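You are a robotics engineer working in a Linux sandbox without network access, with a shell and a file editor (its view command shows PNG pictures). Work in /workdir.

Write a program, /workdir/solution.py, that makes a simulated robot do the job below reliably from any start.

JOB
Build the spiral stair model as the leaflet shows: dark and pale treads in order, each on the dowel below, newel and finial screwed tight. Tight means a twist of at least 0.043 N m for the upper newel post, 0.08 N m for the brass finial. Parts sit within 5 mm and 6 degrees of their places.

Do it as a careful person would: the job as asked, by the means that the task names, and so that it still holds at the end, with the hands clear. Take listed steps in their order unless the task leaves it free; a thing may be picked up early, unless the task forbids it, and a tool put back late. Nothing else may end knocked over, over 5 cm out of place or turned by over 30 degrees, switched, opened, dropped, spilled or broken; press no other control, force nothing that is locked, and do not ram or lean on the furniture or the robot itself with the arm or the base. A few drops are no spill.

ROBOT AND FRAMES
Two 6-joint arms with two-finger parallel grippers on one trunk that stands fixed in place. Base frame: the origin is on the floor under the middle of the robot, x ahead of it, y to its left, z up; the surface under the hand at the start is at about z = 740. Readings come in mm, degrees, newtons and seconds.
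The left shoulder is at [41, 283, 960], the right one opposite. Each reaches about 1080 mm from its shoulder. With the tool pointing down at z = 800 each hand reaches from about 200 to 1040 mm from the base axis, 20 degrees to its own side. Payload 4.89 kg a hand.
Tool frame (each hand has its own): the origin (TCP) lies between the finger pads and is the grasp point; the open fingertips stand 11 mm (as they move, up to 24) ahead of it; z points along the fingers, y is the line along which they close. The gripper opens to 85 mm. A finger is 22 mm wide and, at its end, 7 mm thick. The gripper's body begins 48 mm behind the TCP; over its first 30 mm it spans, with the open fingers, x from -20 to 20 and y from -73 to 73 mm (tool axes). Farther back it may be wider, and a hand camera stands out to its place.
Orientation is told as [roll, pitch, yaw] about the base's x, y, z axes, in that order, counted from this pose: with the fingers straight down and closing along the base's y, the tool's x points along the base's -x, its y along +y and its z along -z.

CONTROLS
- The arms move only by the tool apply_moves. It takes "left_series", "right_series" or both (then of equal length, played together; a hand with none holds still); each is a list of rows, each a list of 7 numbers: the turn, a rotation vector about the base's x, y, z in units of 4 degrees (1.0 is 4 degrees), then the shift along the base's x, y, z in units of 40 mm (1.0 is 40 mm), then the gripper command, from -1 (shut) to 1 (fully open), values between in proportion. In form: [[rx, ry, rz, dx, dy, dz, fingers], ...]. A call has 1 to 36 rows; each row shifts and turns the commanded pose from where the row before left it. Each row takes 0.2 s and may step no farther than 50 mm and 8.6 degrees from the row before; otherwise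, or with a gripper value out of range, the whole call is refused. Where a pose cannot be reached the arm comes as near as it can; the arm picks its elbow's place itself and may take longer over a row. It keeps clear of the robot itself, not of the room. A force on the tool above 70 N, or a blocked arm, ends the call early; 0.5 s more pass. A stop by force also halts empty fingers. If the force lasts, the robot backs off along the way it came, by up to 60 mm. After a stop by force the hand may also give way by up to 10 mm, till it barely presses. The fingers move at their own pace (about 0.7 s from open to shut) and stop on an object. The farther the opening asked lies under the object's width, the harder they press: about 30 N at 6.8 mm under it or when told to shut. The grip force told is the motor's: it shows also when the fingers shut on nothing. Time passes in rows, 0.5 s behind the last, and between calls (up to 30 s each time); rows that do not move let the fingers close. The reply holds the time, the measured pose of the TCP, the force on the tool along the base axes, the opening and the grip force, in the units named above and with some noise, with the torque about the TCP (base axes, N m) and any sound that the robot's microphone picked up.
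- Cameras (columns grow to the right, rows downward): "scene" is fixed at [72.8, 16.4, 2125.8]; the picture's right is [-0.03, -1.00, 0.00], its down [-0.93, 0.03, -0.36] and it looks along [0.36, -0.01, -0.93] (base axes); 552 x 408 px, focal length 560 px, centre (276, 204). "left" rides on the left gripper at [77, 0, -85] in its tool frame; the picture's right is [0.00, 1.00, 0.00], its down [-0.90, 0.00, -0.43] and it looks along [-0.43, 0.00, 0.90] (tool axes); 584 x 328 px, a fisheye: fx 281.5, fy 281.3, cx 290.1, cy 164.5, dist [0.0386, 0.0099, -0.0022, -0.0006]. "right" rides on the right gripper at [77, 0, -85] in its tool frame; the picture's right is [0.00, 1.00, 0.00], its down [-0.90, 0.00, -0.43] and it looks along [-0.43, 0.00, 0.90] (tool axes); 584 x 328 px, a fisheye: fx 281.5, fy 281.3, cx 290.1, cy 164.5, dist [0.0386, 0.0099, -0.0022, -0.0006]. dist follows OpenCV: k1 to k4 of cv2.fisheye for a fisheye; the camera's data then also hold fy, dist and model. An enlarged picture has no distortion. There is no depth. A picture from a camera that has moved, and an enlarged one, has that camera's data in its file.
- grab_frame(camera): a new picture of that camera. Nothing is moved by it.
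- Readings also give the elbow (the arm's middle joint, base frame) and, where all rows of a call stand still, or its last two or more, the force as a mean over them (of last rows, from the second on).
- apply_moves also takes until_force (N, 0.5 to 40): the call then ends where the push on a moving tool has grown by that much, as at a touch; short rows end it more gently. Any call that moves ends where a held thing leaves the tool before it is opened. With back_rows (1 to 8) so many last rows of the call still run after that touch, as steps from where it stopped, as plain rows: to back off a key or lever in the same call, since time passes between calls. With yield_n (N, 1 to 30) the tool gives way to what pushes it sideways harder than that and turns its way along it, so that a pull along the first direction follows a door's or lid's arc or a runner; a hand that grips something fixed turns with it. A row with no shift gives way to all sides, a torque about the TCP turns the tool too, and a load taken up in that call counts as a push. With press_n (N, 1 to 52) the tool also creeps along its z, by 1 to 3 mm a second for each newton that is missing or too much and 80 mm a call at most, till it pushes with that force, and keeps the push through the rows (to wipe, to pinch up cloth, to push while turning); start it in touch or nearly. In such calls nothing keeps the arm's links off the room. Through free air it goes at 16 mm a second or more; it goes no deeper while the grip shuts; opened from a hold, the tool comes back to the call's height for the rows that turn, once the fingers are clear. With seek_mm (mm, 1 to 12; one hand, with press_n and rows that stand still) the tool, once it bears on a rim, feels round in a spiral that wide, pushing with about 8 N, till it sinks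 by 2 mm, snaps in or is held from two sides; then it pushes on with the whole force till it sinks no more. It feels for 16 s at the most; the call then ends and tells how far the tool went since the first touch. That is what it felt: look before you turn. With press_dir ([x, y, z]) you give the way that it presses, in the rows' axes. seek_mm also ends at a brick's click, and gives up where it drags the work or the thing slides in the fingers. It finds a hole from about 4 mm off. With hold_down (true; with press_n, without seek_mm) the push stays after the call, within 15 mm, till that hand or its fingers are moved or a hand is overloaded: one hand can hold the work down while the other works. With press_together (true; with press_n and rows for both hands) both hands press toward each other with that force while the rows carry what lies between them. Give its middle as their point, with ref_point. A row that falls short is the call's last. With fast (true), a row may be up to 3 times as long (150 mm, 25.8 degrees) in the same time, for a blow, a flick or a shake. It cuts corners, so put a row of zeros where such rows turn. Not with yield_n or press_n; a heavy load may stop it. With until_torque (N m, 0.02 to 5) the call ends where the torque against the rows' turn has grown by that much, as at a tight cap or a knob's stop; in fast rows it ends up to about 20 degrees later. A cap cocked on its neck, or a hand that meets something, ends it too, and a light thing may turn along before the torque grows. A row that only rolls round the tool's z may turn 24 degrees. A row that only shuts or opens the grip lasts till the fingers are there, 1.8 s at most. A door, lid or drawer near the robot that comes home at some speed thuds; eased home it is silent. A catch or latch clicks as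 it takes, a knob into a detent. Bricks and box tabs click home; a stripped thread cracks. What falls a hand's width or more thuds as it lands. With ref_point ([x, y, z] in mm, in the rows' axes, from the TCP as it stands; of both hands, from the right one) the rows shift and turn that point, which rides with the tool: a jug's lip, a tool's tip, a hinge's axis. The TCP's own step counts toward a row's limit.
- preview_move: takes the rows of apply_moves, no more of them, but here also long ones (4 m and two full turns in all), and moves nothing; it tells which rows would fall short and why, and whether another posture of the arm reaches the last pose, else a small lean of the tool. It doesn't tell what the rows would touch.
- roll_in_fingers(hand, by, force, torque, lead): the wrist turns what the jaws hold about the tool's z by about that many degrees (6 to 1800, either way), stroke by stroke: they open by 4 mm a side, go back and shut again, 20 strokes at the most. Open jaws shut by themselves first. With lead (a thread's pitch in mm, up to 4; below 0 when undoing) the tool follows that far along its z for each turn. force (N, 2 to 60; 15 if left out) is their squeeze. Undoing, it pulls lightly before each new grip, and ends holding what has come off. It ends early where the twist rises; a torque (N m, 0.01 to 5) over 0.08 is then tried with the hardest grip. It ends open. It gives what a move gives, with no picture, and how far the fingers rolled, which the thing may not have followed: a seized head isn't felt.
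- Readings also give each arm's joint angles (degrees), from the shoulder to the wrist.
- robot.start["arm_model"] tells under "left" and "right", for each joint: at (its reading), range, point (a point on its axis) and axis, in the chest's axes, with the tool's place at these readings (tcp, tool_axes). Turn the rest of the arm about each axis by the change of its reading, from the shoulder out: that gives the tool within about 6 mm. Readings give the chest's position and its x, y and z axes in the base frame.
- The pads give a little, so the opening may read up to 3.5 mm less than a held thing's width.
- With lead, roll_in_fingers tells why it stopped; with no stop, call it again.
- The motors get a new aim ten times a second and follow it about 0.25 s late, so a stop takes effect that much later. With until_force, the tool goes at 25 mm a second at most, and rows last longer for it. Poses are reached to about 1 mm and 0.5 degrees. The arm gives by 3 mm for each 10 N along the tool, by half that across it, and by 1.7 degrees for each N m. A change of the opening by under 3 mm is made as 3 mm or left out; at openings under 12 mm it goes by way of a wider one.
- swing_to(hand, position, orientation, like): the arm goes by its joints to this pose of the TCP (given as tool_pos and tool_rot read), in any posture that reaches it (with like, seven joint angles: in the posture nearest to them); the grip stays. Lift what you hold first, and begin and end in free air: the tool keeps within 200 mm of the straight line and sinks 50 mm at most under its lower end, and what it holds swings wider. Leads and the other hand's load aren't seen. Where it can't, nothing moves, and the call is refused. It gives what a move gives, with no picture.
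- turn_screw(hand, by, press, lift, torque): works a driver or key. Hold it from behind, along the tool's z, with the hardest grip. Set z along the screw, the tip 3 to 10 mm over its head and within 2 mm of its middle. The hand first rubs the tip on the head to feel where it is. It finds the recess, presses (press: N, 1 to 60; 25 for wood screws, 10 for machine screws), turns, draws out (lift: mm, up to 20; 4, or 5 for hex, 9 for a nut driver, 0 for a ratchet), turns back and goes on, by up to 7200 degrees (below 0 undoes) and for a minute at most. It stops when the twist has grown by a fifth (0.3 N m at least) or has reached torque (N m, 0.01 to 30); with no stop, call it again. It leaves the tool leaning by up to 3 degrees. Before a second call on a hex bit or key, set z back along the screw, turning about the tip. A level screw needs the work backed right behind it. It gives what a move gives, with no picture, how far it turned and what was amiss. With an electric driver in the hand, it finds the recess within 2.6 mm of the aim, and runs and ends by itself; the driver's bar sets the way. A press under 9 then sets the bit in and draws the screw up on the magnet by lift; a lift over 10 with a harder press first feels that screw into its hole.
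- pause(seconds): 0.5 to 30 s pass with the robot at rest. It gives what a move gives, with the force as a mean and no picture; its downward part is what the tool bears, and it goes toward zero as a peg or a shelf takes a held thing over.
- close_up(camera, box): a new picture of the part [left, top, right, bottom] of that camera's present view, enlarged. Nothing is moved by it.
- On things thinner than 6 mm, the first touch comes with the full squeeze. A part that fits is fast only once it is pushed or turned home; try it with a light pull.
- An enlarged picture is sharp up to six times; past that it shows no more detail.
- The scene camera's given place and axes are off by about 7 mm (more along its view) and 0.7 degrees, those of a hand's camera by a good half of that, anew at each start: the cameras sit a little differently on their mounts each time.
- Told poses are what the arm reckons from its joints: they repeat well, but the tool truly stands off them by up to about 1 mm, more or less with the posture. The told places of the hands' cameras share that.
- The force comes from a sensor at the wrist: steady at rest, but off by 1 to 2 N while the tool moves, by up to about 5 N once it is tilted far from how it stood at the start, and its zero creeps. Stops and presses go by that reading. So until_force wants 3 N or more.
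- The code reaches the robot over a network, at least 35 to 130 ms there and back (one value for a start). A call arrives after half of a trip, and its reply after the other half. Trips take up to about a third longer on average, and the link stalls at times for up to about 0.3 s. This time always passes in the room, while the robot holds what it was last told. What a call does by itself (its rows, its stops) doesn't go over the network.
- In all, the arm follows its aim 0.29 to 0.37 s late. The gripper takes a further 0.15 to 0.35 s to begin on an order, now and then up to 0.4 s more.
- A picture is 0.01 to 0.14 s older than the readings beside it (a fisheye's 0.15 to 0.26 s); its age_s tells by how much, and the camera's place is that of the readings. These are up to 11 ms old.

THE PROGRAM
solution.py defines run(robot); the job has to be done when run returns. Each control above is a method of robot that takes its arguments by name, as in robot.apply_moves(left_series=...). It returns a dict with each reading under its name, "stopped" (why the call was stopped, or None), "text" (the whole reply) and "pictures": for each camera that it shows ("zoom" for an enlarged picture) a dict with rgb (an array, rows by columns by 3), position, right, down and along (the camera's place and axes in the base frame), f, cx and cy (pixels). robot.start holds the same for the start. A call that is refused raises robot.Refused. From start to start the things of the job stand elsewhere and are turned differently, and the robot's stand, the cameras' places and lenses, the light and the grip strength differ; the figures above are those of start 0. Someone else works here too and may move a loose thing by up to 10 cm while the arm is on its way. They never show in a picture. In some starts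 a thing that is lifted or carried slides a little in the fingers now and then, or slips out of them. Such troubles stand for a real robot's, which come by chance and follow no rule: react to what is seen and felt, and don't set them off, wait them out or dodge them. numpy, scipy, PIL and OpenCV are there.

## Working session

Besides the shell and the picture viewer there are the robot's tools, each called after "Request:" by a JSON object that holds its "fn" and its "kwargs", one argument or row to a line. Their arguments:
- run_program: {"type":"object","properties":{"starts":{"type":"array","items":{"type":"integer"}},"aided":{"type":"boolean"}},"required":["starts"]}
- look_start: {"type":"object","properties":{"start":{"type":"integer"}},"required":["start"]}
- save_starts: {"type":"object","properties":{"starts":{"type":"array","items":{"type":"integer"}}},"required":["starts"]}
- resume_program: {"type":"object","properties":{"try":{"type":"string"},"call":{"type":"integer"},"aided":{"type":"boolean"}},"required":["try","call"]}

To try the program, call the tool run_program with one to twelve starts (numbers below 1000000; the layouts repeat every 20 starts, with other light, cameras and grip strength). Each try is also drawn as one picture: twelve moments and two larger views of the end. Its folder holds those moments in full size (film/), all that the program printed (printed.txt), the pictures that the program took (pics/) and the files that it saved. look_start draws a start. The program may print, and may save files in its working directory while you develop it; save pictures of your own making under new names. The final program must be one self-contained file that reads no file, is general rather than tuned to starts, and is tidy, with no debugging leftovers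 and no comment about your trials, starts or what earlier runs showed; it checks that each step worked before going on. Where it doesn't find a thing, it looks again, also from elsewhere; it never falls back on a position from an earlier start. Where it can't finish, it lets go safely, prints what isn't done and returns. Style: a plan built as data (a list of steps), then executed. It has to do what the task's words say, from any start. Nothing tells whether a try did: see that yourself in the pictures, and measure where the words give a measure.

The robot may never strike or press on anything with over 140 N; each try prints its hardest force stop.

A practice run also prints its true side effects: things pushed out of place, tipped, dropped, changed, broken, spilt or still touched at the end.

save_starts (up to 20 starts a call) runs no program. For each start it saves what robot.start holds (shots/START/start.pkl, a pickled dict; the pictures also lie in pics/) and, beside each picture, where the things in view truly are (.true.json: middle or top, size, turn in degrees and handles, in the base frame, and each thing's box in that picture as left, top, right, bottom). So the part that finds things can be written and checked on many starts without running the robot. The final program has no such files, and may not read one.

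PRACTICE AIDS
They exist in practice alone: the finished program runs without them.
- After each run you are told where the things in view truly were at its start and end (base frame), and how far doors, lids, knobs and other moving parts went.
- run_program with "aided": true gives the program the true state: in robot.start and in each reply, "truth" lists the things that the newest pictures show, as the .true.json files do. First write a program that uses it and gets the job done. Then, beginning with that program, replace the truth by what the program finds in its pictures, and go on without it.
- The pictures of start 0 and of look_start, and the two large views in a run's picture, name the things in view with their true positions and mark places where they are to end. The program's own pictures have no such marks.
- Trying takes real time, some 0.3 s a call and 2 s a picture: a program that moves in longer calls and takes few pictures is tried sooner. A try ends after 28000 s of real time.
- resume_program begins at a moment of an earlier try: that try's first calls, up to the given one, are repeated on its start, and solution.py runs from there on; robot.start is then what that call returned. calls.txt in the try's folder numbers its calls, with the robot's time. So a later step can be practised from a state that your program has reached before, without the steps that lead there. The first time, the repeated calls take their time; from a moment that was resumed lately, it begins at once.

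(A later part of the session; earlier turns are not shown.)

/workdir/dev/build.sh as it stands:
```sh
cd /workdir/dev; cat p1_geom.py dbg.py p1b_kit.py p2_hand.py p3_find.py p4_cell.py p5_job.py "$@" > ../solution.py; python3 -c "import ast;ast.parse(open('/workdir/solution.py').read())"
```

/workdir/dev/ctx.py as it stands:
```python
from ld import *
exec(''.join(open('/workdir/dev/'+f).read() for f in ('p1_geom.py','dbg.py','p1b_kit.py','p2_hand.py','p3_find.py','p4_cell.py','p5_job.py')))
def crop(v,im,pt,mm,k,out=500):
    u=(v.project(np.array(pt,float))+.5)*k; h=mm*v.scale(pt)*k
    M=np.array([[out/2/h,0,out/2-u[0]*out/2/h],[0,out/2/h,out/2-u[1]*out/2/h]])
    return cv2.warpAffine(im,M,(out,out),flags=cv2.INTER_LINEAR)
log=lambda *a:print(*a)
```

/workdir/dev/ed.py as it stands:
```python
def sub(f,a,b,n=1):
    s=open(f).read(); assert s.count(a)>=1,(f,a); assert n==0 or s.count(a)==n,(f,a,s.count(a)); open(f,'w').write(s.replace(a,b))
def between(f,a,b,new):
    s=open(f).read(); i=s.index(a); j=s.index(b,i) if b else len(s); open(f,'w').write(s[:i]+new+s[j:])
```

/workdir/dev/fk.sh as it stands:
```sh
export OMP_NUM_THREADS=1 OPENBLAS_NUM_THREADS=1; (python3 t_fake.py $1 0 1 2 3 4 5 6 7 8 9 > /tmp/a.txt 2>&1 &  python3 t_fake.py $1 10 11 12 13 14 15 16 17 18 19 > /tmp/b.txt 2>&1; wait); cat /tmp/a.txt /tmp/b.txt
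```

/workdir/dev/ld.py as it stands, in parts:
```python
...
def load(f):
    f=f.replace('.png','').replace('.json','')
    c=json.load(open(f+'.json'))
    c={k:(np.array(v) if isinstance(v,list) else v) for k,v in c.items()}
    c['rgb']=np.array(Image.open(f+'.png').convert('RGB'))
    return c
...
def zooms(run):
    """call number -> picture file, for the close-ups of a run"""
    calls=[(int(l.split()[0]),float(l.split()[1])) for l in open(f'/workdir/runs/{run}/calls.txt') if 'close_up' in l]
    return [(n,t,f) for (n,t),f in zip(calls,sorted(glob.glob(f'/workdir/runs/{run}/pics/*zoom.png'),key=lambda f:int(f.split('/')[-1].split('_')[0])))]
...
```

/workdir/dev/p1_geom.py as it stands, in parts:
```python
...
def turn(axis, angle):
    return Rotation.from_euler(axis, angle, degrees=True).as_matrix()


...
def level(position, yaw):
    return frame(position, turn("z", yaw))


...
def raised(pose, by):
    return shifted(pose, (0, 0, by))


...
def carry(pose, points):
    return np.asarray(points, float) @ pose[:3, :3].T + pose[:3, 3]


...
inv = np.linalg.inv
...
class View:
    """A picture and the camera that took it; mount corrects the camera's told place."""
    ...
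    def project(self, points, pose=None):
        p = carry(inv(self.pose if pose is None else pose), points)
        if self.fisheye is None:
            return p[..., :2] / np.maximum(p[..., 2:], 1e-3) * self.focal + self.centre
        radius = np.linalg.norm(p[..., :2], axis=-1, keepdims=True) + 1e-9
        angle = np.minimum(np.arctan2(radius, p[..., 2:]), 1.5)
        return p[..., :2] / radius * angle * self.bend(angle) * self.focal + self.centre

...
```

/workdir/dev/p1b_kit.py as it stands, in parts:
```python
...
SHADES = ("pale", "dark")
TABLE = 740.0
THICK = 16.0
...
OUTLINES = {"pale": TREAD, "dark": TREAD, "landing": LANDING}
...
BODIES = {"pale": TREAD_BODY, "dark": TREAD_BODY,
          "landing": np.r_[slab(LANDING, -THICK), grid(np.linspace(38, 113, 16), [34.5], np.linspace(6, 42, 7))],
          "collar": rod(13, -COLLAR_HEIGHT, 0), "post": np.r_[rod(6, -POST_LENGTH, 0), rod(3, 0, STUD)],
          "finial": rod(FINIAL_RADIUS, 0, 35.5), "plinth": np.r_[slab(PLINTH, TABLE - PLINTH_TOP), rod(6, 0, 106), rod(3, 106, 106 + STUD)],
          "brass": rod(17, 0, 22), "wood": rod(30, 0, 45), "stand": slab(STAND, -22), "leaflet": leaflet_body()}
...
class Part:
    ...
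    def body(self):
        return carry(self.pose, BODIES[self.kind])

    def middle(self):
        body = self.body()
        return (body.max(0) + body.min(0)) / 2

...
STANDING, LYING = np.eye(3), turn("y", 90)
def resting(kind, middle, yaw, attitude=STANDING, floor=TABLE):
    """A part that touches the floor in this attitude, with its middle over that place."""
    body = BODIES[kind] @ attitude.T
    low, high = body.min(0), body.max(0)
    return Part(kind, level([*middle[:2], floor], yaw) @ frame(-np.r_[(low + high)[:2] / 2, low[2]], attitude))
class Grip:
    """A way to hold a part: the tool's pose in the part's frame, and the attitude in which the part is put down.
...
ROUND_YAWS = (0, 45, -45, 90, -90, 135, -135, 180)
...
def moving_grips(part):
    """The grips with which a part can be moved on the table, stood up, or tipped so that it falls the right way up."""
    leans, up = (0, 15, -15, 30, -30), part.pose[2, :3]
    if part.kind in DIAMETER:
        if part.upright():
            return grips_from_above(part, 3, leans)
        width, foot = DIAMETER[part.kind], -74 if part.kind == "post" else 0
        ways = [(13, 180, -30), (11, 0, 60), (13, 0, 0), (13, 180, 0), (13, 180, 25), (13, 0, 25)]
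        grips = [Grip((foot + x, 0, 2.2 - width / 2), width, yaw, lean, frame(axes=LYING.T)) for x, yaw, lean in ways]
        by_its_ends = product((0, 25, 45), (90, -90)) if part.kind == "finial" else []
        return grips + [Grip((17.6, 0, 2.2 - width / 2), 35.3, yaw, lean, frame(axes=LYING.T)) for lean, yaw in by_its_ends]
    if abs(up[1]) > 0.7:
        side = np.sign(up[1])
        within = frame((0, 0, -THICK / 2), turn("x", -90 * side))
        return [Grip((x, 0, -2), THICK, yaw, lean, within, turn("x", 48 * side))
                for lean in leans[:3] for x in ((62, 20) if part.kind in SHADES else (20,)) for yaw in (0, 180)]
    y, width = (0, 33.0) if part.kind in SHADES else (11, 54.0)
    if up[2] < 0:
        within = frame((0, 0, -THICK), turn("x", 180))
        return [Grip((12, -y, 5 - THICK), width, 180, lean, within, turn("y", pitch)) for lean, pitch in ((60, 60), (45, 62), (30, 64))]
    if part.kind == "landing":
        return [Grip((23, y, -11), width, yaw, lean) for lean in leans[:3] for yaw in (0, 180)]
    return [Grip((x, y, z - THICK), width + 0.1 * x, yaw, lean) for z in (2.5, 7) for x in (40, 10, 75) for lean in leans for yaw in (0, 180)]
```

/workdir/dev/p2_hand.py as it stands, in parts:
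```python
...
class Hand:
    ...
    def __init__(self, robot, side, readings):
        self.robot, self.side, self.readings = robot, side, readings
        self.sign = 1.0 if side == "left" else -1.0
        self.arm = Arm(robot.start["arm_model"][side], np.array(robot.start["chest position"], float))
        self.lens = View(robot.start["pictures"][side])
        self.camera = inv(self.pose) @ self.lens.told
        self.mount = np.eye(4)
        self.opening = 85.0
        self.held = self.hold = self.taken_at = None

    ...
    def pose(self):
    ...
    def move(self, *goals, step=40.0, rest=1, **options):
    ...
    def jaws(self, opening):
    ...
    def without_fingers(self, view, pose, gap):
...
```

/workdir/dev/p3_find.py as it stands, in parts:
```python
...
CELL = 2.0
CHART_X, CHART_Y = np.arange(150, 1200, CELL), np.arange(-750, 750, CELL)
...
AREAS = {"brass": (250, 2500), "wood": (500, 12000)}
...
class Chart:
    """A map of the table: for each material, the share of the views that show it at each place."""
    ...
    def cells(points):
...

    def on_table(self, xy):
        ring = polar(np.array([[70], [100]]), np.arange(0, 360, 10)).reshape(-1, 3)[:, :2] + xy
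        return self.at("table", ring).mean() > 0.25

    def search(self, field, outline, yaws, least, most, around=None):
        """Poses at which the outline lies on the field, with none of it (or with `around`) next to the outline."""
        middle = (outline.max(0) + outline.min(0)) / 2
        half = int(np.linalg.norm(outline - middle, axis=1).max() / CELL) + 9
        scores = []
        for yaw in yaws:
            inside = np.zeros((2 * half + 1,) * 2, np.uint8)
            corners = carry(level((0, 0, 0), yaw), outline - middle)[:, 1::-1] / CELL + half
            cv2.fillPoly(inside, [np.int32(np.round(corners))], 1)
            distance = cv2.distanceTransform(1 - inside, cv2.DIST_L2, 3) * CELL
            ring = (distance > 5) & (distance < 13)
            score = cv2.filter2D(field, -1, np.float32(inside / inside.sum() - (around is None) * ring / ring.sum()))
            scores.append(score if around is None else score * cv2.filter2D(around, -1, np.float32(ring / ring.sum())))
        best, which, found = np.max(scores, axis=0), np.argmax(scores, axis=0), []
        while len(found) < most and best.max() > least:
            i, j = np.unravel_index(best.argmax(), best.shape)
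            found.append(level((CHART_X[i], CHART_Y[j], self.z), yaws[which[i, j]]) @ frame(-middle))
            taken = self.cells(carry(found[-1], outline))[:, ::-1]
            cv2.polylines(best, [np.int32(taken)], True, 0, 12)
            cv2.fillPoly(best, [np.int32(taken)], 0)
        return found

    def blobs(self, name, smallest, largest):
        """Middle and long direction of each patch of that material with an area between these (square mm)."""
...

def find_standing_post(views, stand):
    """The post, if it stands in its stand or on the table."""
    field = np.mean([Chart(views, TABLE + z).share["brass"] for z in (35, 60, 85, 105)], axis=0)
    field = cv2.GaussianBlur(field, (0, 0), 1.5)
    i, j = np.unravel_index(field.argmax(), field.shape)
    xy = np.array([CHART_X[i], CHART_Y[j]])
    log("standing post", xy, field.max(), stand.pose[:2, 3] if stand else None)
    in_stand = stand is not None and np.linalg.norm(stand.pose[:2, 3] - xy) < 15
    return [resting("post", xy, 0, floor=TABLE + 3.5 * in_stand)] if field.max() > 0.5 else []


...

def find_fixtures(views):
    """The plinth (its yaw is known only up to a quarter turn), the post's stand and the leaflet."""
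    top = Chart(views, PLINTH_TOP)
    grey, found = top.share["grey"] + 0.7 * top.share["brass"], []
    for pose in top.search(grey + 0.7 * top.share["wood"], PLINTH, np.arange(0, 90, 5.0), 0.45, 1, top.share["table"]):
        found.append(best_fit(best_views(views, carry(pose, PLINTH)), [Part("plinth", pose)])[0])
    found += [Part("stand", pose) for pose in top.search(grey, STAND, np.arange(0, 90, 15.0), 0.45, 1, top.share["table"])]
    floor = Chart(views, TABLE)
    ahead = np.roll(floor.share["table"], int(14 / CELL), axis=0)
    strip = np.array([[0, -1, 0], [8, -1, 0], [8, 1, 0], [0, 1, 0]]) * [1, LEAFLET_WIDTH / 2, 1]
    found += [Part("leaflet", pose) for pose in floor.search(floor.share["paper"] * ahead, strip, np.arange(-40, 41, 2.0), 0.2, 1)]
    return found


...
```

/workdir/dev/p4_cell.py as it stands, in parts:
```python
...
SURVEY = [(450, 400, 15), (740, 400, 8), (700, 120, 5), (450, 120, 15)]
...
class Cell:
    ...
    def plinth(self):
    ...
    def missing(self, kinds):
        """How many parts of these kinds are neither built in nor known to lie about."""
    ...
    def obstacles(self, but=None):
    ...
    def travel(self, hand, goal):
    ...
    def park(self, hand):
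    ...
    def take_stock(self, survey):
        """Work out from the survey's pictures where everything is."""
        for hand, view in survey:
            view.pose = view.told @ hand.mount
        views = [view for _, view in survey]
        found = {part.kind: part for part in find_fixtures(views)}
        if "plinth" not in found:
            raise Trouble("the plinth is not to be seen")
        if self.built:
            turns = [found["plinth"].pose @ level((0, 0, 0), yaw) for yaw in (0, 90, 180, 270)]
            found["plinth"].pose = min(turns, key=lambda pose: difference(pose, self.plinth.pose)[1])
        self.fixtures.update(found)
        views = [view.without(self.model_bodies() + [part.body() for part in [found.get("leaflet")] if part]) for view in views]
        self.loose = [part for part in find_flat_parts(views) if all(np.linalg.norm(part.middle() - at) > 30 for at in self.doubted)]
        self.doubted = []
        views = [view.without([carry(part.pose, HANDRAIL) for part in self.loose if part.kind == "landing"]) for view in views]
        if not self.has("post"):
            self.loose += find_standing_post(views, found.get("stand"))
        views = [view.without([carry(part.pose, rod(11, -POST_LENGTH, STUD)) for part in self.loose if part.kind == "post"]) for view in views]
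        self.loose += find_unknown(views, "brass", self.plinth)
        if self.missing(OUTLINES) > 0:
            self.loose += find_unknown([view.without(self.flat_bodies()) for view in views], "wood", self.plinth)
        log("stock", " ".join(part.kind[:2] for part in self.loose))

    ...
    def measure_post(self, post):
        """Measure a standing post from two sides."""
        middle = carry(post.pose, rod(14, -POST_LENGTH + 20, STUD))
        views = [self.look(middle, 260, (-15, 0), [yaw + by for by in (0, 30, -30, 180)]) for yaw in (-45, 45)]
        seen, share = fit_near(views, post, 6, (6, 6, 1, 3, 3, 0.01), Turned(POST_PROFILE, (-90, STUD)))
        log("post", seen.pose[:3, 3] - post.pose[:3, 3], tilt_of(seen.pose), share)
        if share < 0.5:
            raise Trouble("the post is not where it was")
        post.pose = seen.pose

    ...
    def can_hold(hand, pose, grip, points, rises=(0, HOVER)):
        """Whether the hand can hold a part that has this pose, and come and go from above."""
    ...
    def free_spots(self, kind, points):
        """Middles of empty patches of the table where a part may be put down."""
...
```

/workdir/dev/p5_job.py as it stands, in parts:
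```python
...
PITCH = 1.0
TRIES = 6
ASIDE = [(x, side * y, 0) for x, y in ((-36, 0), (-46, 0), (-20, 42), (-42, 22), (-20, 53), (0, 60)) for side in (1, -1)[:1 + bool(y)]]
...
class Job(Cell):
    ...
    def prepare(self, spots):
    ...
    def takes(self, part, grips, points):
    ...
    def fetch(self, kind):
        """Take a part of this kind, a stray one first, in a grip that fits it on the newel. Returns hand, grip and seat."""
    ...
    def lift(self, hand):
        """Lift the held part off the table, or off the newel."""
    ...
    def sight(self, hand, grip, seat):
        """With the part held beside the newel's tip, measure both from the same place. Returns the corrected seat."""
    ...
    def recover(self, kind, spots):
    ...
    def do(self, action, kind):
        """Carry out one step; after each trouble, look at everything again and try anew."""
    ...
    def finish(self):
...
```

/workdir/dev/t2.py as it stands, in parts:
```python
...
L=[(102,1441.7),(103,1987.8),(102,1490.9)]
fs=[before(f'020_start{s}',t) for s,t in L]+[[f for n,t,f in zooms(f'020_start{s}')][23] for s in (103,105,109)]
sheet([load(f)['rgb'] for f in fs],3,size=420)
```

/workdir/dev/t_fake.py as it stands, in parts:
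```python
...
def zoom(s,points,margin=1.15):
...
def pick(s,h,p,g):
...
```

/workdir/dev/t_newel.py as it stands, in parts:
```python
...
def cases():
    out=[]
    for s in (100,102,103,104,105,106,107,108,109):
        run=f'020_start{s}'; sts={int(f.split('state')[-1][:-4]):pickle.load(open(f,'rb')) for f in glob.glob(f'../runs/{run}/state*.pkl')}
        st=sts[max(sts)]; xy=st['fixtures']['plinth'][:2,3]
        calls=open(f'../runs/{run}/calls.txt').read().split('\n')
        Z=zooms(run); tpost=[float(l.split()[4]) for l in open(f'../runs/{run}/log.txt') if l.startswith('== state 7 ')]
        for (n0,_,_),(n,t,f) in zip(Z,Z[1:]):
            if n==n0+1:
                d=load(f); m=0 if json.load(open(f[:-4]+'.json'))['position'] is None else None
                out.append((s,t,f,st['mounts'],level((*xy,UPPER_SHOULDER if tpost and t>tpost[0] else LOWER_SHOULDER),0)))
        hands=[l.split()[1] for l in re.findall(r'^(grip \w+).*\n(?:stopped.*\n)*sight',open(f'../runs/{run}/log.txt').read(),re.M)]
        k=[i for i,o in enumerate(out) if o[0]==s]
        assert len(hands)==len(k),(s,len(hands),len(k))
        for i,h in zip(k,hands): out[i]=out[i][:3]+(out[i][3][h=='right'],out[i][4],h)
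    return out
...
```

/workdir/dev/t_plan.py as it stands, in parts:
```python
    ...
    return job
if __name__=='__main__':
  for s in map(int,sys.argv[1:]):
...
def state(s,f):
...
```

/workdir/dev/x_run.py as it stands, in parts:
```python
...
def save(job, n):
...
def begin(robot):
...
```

```bash
cd /workdir/dev; python3 - <<'E'
from ed import *
sub('p1b_kit.py',"return [Grip((23, y, -11), width, yaw, lean) for lean in leans[:3] for yaw in (0, 180)]","return [Grip((x, y, -11), width, yaw, lean) for x in (23, 95) for lean in leans[:3] for yaw in (0, 180)]")
E
cat > t_stock.py <<'E'
from t_plan import *
import ctx
G=ctx.__dict__; G['log']=lambda *a:print('  ',*[np.round(x,2) if isinstance(x,(np.ndarray,float,np.floating)) else x for x in a])
def surveys(run):
    """lists of (time, file) of survey pictures"""
    out=[];last=-1e9
    lines={int(l.split()[0]):l for l in open(f'/workdir/runs/{run}/calls.txt') if l.split() and l.split()[0].isdigit()}
    z=zooms(run); cur=[]
    for n,t,f in z:
        c=json.load(open(f.replace('.png','.json')))
        wide=c['f']<450 and abs(c['position'][2]-1205)<25
        if wide and len(cur)<18: cur.append((t,f))
        else:
            if len(cur)>=8: out.append(cur)
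            cur=[]
    return out
def views_of(job,sv):
    n=8 if len(sv)<18 else 18; out=[]
    for k,(t,f) in enumerate(sv[:n]):
        h=job.hands[k>=n//2]; v=View(load(f),h.mount); pose=v.told@np.eye(4)
        out.append((h,v))
    return out
if __name__=='__main__':
  for s in map(int,sys.argv[1:]):
    run=f'020_start{s}'; S=surveys(run); print(run,[(round(x[0][0]),len(x)) for x in S])
    states={int(l.split()[2]):float(l.split()[4]) for l in open(f'../runs/{run}/log.txt') if l.startswith('== state')}
    for sv in S[:1]+S[1:][-1:]:
        k=max([k for k,t in states.items() if t<sv[0][0]],default=0)
        job=state(s,f'{run}/state{max(k,1)}.pkl')
        if k==0: job.built=[]
        t0=time.time(); print(' t',sv[0][0],'built',k); job.take_stock(views_of(job,sv)); print('   missing',job.missing(OUTLINES),round(time.time()-t0,1),[(p.kind,p.pose[:2,3].round().tolist()) for p in job.loose if p.kind in('wood','brass')])
E
grep close_up ../runs/020_start100/calls.txt | head -3; python3 -c "
import json,glob
for f in sorted(glob.glob('/workdir/runs/020_start100/pics/*zoom.json'))[:10]:
    c=json.load(open(f)); print(c['f'],c['position'])"
```

```text
6 10.7 s close_up
8 13.7 s close_up
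10 16.6 s close_up
399.6 [399.0, 400.0, 1211.5]
399.6 [677.4, 400.0, 1204.2]
399.6 [632.3, 119.7, 1201.2]
399.6 [398.5, 120.2, 1211.6]
399.6 [397.6, -399.6, 1211.6]
399.6 [677.1, -400.0, 1204.4]
399.6 [632.8, -119.9, 1201.4]
399.6 [398.0, -119.7, 1211.4]
697.1 [505.6, 312.4, 921.0]
1218.2 [452.2, 421.8, 1030.1]
```

```bash
cd /workdir/dev; export OMP_NUM_THREADS=1; (python3 t_stock.py 100 101 102 103 104 > /tmp/a.txt 2>&1 & python3 t_stock.py 105 106 107 108 109 > /tmp/b.txt 2>&1; wait); cat /tmp/a.txt /tmp/b.txt | cut -c1-220
```

```text
020_start100 [(11, 8), (529, 8), (607, 18), (718, 18), (897, 8), (1068, 18), (1199, 18)]
 t 10.7 built 0
   standing post [ 822. -150.] 0.7 [924. 584.]
   stock pa pa pa pa pa pa da pa da da pa pa la po br br
   missing 0 7.1 [('brass', [711.0, -143.0]), ('brass', [802.0, -69.0])]
 t 1198.8 built 6
   standing post [ 822. -148.] 0.75 [ 816. -148.]
   stock pa pa pa pa pa da la po br br
   missing 0 10.5 [('brass', [710.0, -142.0]), ('brass', [802.0, -69.0])]
020_start101 [(11, 8)]
Traceback (most recent call last):
  File "/workdir/dev/t_stock.py", line 29, in <module>
    job=state(s,f'{run}/state{max(k,1)}.pkl')
  File "/workdir/dev/t_plan.py", line 28, in state
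    d=pickle.load(open('../runs/'+f,'rb'))
                  ~~~~^^^^^^^^^^^^^^^^^^^
FileNotFoundError: [Errno 2] No such file or directory: '../runs/020_start101/state1.pkl'
020_start105 [(10, 8), (176, 8), (461, 8), (552, 18), (676, 18)]
 t 10.3 built 0
   flat pale [600.11 663.44] 0.25
   flat pale [505.84 651.12] 0.2
   flat pale [441.67 660.65] 0.37
   flat pale [335.4  660.24] 0.35
   standing post [ 820. -200.] 0.65 [ 918. -596.]
   stock pa pa da pa da pa da pa pa pa pa pa la po br br
   missing 0 7.4 [('brass', [571.0, -430.0]), ('brass', [723.0, -227.0])]
 t 676.2 built 3
   standing post [ 820. -200.] 0.72 [ 814. -198.]
   stock pa pa pa da pa pa pa da pa la po br br
   missing 0 10.5 [('brass', [509.0, 221.0]), ('brass', [722.0, -227.0])]
020_start106 [(10, 8), (591, 8), (689, 18), (813, 18)]
 t 10.3 built 0
   standing post [820. -52.] 0.81 [812. -50.]
   stock pa pa pa pa pa da da pa pa pa da pa la po br br
   missing 0 6.7 [('brass', [713.0, -58.0]), ('brass', [825.0, -129.0])]
 t 812.7 built 6
   standing post [818. -52.] 0.83 [814. -50.]
   stock pa pa pa da pa pa la po br br
   missing 0 9.7 [('brass', [712.0, -57.0]), ('brass', [825.0, -128.0])]
020_start107 [(10, 8), (228, 8), (564, 8), (743, 8), (814, 18), (978, 18)]
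 t 9.7 built 0
   standing post [ 870. -248.] 0.74 [ 866. -248.]
   stock pa pa pa pa da da pa da pa pa pa pa la po br br
   missing 0 6.8 [('brass', [604.0, -553.0]), ('brass', [900.0, -160.0])]
 t 977.9 built 5
   standing post [ 870. -248.] 0.81 [ 864. -246.]
   stock pa pa pa pa pa pa da la po br br
   missing 0 10.7 [('brass', [511.0, -216.0]), ('brass', [604.0, -554.0])]
020_start108 [(10, 8), (1192, 8), (1503, 18), (1836, 8), (1884, 18), (1963, 18)]
 t 9.8 built 0
   flat pale [700.82 320.31] 0.35
   standing post [ 772. -150.] 0.57 [934. 606.]
   stock pa pa pa pa da da da pa pa pa pa pa la po br br
   missing 0 7.0 [('brass', [642.0, -167.0]), ('brass', [763.0, -269.0])]
 t 1963.0 built 11
   flat pale [523.95 373.22] 0.4
   flat pale [682.71 381.51] 0.37
   stock la br br wo wo wo wo
   missing 2 7.4 [('brass', [641.0, -166.0]), ('brass', [764.0, -268.0]), ('wood', [294.0, 679.0]), ('wood', [509.0, 407.0]), ('wood', [586.0, 677.0]), ('wood', [698.0, 344.0])]
020_start109 [(11, 8), (144, 8), (641, 8), (806, 18), (932, 18)]
 t 10.8 built 0
   flat pale [616.33 217.27] 0.24
   standing post [ 770. -152.] 0.6 [ 936. -598.]
   stock pa pa pa da pa da pa pa pa pa da pa la po br br
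   missing 0 6.5 [('brass', [790.0, 45.0]), ('brass', [870.0, -75.0])]
 t 932.1 built 6
   standing post [ 804. -140.] 0.22 [ 764. -150.]
   stock da pa pa pa pa pa la br br br
   missing 0 9.7 [('brass', [789.0, 45.0]), ('brass', [849.0, -155.0]), ('brass', [966.0, -71.0])]
```

```bash
cd /workdir/dev; python3 - <<'E'
from ed import *
f='p3_find.py'
between(f,'    def on_table','    def search','''    def on_table(self, xy):
        """Whether this place lies well within the table's rim."""
        green = cv2.morphologyEx(np.uint8(self.share["table"] > 0.7), cv2.MORPH_OPEN, np.ones((9, 9), np.uint8))
        return green.any() and cv2.pointPolygonTest(cv2.convexHull(cv2.findNonZero(green)), tuple(self.cells(xy)[::-1]), True) * CELL > 25

''')
between(f,'def find_standing_post','def find_fixtures','''def find_standing_post(views):
    """The post, if it stands in its stand or on the table."""
    field = cv2.GaussianBlur(np.mean([Chart(views, TABLE + z).share["brass"] for z in (35, 60, 85, 105)], axis=0), (0, 0), 1.5)
    i, j = np.unravel_index(field.argmax(), field.shape)
    log("standing post", CHART_X[i], CHART_Y[j], field.max())
    return [resting("post", (CHART_X[i], CHART_Y[j]), 0, floor=TABLE + 3)] if field.max() > 0.4 else []


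def find_unknown(views, material):
    """Things of this material on the table or the plinth; a close look has to tell what they are and how they lie."""
    chart = Chart(views, TABLE + 14)
    return [Part(material, level([*xy, TABLE], yaw)) for xy, yaw in chart.blobs(material, *AREAS[material]) if chart.on_table(xy)]


''')
f='p4_cell.py'
sub(f,'find_standing_post(views, found.get("stand"))','find_standing_post(views)')
sub(f,'"brass", self.plinth)','"brass")')
sub(f,'"wood", self.plinth)','"wood")')
sub(f,"(6, 6, 1, 3, 3, 0.01), Turned","(6, 6, 2.5, 3, 3, 0.01), Turned")
sub('t_stock.py',"pose=v.told@np.eye(4)","v=h.without_fingers(v,v.told@inv(h.camera),85)")
sub('t_stock.py',"print('   missing'","print('   stand',job.fixtures['stand'].pose[:2,3],'missing'")
E
export OMP_NUM_THREADS=1; (python3 t_stock.py 100 102 103 104 105 > /tmp/a.txt 2>&1 & python3 t_stock.py  108 109 > /tmp/b.txt 2>&1; wait); cat /tmp/a.txt /tmp/b.txt | cut -c1-220
```

```text
020_start100 [(11, 8), (529, 8), (607, 18), (718, 18), (897, 8), (1068, 18), (1199, 18)]
 t 10.7 built 0
   standing post 822.0 -150.0 0.87
   stock pa pa pa pa pa pa pa da pa da da pa la po br br
   stand [ 818. -148.] missing 0 7.0 [('brass', [710.0, -142.0]), ('brass', [801.0, -69.0])]
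 t 1198.8 built 6
   standing post 822.0 -148.0 0.87
   stock pa pa pa da pa pa la po br br
   stand [ 816. -148.] missing 0 10.1 [('brass', [710.0, -142.0]), ('brass', [801.0, -70.0])]
020_start102 [(10, 8), (1194, 8), (1453, 8), (1500, 18), (1580, 18)]
 t 10.5 built 0
   standing post 770.0 -48.0 0.85
   stock pa pa pa pa pa pa pa da da pa da pa la po br br
   stand [766. -46.] missing 0 6.9 [('brass', [670.0, -140.0]), ('brass', [690.0, -37.0])]
 t 1579.5 built 15
   stock br
   stand [766. -48.] missing 0 6.4 [('brass', [510.0, -218.0])]
020_start103 [(10, 8), (170, 8), (425, 8), (714, 8), (794, 18), (1196, 8), (1323, 8), (1999, 8), (2044, 18), (2121, 18)]
 t 9.8 built 0
   standing post 770.0 -150.0 0.85
   stock pa pa pa pa pa pa pa pa pa da da da la po br br
   stand [ 768. -150.] missing 0 7.0 [('brass', [807.0, -258.0]), ('brass', [916.0, -173.0])]
 t 2120.9 built 15
   stock br
   stand [ 766. -150.] missing 0 5.7 [('brass', [510.0, -220.0])]
020_start104 [(10, 8), (152, 8), (579, 8), (738, 18), (820, 18)]
 t 10.1 built 0
   standing post 822.0 -202.0 0.88
   stock pa pa pa pa pa pa pa da da pa pa da la po br br
   stand [ 816. -202.] missing 0 6.7 [('brass', [703.0, -501.0]), ('brass', [798.0, -351.0])]
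 t 820.3 built 6
   standing post 788.0 -348.0 0.32
   stock pa pa pa da pa pa la br br br
   stand [ 814. -200.] missing 0 9.8 [('brass', [705.0, -502.0]), ('brass', [799.0, -351.0]), ('brass', [883.0, -193.0])]
020_start105 [(10, 8), (176, 8), (461, 8), (552, 18), (676, 18)]
 t 10.3 built 0
   standing post 820.0 -200.0 0.85
   stock pa pa pa pa pa pa pa pa pa da da da la po br br
   stand [ 816. -202.] missing 0 7.1 [('brass', [571.0, -430.0]), ('brass', [722.0, -228.0])]
 t 676.2 built 3
   standing post 820.0 -200.0 0.85
   stock pa pa pa pa pa pa da da pa la po br br
   stand [ 814. -196.] missing 0 9.7 [('brass', [509.0, 221.0]), ('brass', [722.0, -226.0])]
020_start108 [(10, 8), (1192, 8), (1503, 18), (1836, 8), (1884, 18), (1963, 18)]
 t 9.8 built 0
   flat pale [691.96 396.81] 0.25
   flat pale [700.84 320.35] 0.35
   standing post 772.0 -148.0 0.86
   stock pa pa pa pa pa pa pa pa pa da da da la po br br
   stand [ 768. -150.] missing 0 7.5 [('brass', [642.0, -167.0]), ('brass', [763.0, -269.0])]
 t 1963.0 built 11
   flat pale [682.71 381.51] 0.37
   flat pale [523.95 373.22] 0.4
   stock la br br wo wo
   stand [ 768. -148.] missing 2 7.9 [('brass', [641.0, -167.0]), ('brass', [764.0, -268.0]), ('wood', [510.0, 405.0]), ('wood', [697.0, 347.0])]
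020_start109 [(11, 8), (144, 8), (641, 8), (806, 18), (932, 18)]
 t 10.8 built 0
   flat pale [616.1  216.71] 0.25
   standing post 770.0 -152.0 0.84
   stock pa pa pa pa pa pa pa pa pa da da da la po br br
   stand [ 766. -154.] missing 0 7.1 [('brass', [788.0, 45.0]), ('brass', [871.0, -74.0])]
 t 932.1 built 6
   standing post 882.0 -58.0 0.24
   stock pa pa da pa pa pa la br br br
   stand [ 764. -150.] missing 0 10.5 [('brass', [789.0, 45.0]), ('brass', [848.0, -153.0]), ('brass', [966.0, -71.0])]
```

```bash
cd /workdir/dev; sed -i 's/field.max() > 0.4 else/field.max() > 0.55 else/' p3_find.py; cat > x_drop.py <<'E'
import os, traceback
from PIL import Image
def leaflet(job):
    robot = job.hands[0].robot
    for h in job.hands: job.park(h)
    v = View(robot.start["pictures"]["scene"])
    px = v.project(job.fixtures["leaflet"].body()[BODIES["leaflet"][:, 0] <= 155])
    lo, hi = np.clip(px.min(0), 0, v.size), np.clip(px.max(0), 0, v.size)
    r = robot.close_up(camera="scene", box=[int(x) for x in (*lo, *hi)])
    Image.fromarray(np.uint8(r["pictures"]["zoom"]["rgb"])[..., :3]).save("leaflet.png")
def misplace(job, kind, how):
    parts = sorted([p for p in job.loose if p.kind == kind], key=lambda p: np.linalg.norm(p.middle()[:2] - [520, 0]))
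    if kind == "post": job.measure_post(parts[0])
    P = job.plinth.pose
    for part in parts:
        pts = job.obstacles(part)
        free = job.free_spots("pale", pts)[:20]
        others = [p for p in job.loose if p.kind in SHADES and p is not part]
        grips, att, floor, spots = moving_grips(part)[:10], STANDING, TABLE + 45, free
        if how == "side": att, floor = turn("x", 62), TABLE + 45
        if how == "side2": att, floor = turn("x", -62), TABLE + 45
        if how == "flip": grips, att, floor = [Grip((12, 0, 3 - THICK), 33, 180, 60)], turn("y", 60) @ turn("x", 180), TABLE + 3
        if how == "edge": spots, floor = [carry(P, (x, y, 0))[:2] for x, y in ((-103, 30), (30, -103), (-30, 103))], TABLE + 50
        if how == "plinth": spots, floor = [carry(P, (x, y, 0))[:2] for x, y in ((-62, 30), (30, -62), (-30, 62))], TABLE + 50
        if how == "onto": spots = [p.middle()[:2] + [12, 8] for p in others]
        if how == "high": floor, att = TABLE + 160, turn("y", 25) @ turn("x", 15)
        if how == "lay": att, floor = turn("y", 35), TABLE + 10
        for hand, grip in job.takes(part, grips, pts):
            for xy, yaw in product(spots, ROUND_YAWS):
                there = resting(kind, xy, yaw + 20, att, floor)
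                if job.can_hold(hand, there.pose, grip, pts) and min(np.linalg.norm(pts - q, axis=1).min() for q in there.body()[::4]) > 10:
                    job.pick(hand, part, grip); job.lift(hand)
                    job.travel(hand, raised(there.pose @ inv(hand.hold), 40)); hand.move(there.pose @ inv(hand.hold), step=8, until_force=8)
                    hand.jaws(85); log("## dropped", how, xy, "t", hand.readings["time"]); return
    log("## no way to", how)
CASES = {0: ["screw"], 1: ["screw"], 2: ["back"], 3: ["back"], 4: ["lay"], 5: ["lay"], 6: ["side", "edge"], 7: ["flip", "onto"], 8: ["side2", "plinth"], 9: ["onto", "flip"], 10: ["edge", "high"], 11: ["high", "side"]}
FIRST = 108
def run(robot):
    s = int(os.getcwd().split("start")[-1])
    job = begin(robot)
    try:
        job.prepare(SURVEY)
    except Trouble as t:
        log("!! prepare", t)
    try: leaflet(job)
    except Exception as e: log("leaflet", e)
    for how in CASES[(s - FIRST) % 12]:
        try:
            if how in ("screw", "back", "lay"):
                try:
                    if how == "back":
                        hand, grip, seat = job.fetch("post"); job.lift(hand); job.sight(hand, grip, seat)
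                    if how == "lay": misplace(job, "post", how)
                except Trouble as t: log("!!", t)
                if how != "screw": job.recover("post", SURVEY)
                if job.do("screw", "post") and how != "lay": job.do("screw", "finial")
            else:
                try: misplace(job, "pale", how)
                except Trouble as t: log("!!", t)
                job.recover("pale", SURVEY)
                save(job, 100 + len(job.built))
                job.do("stack", "pale")
            save(job, len(job.built))
        except Exception:
            log(traceback.format_exc())
    job.finish()
E
sed -i 's/^TRIES = 6/TRIES = 2/' p5_job.py; sh build.sh x_run.py x_drop.py; sed -i 's/^TRIES = 2/TRIES = 6/' p5_job.py
```

```text
(no output)
```

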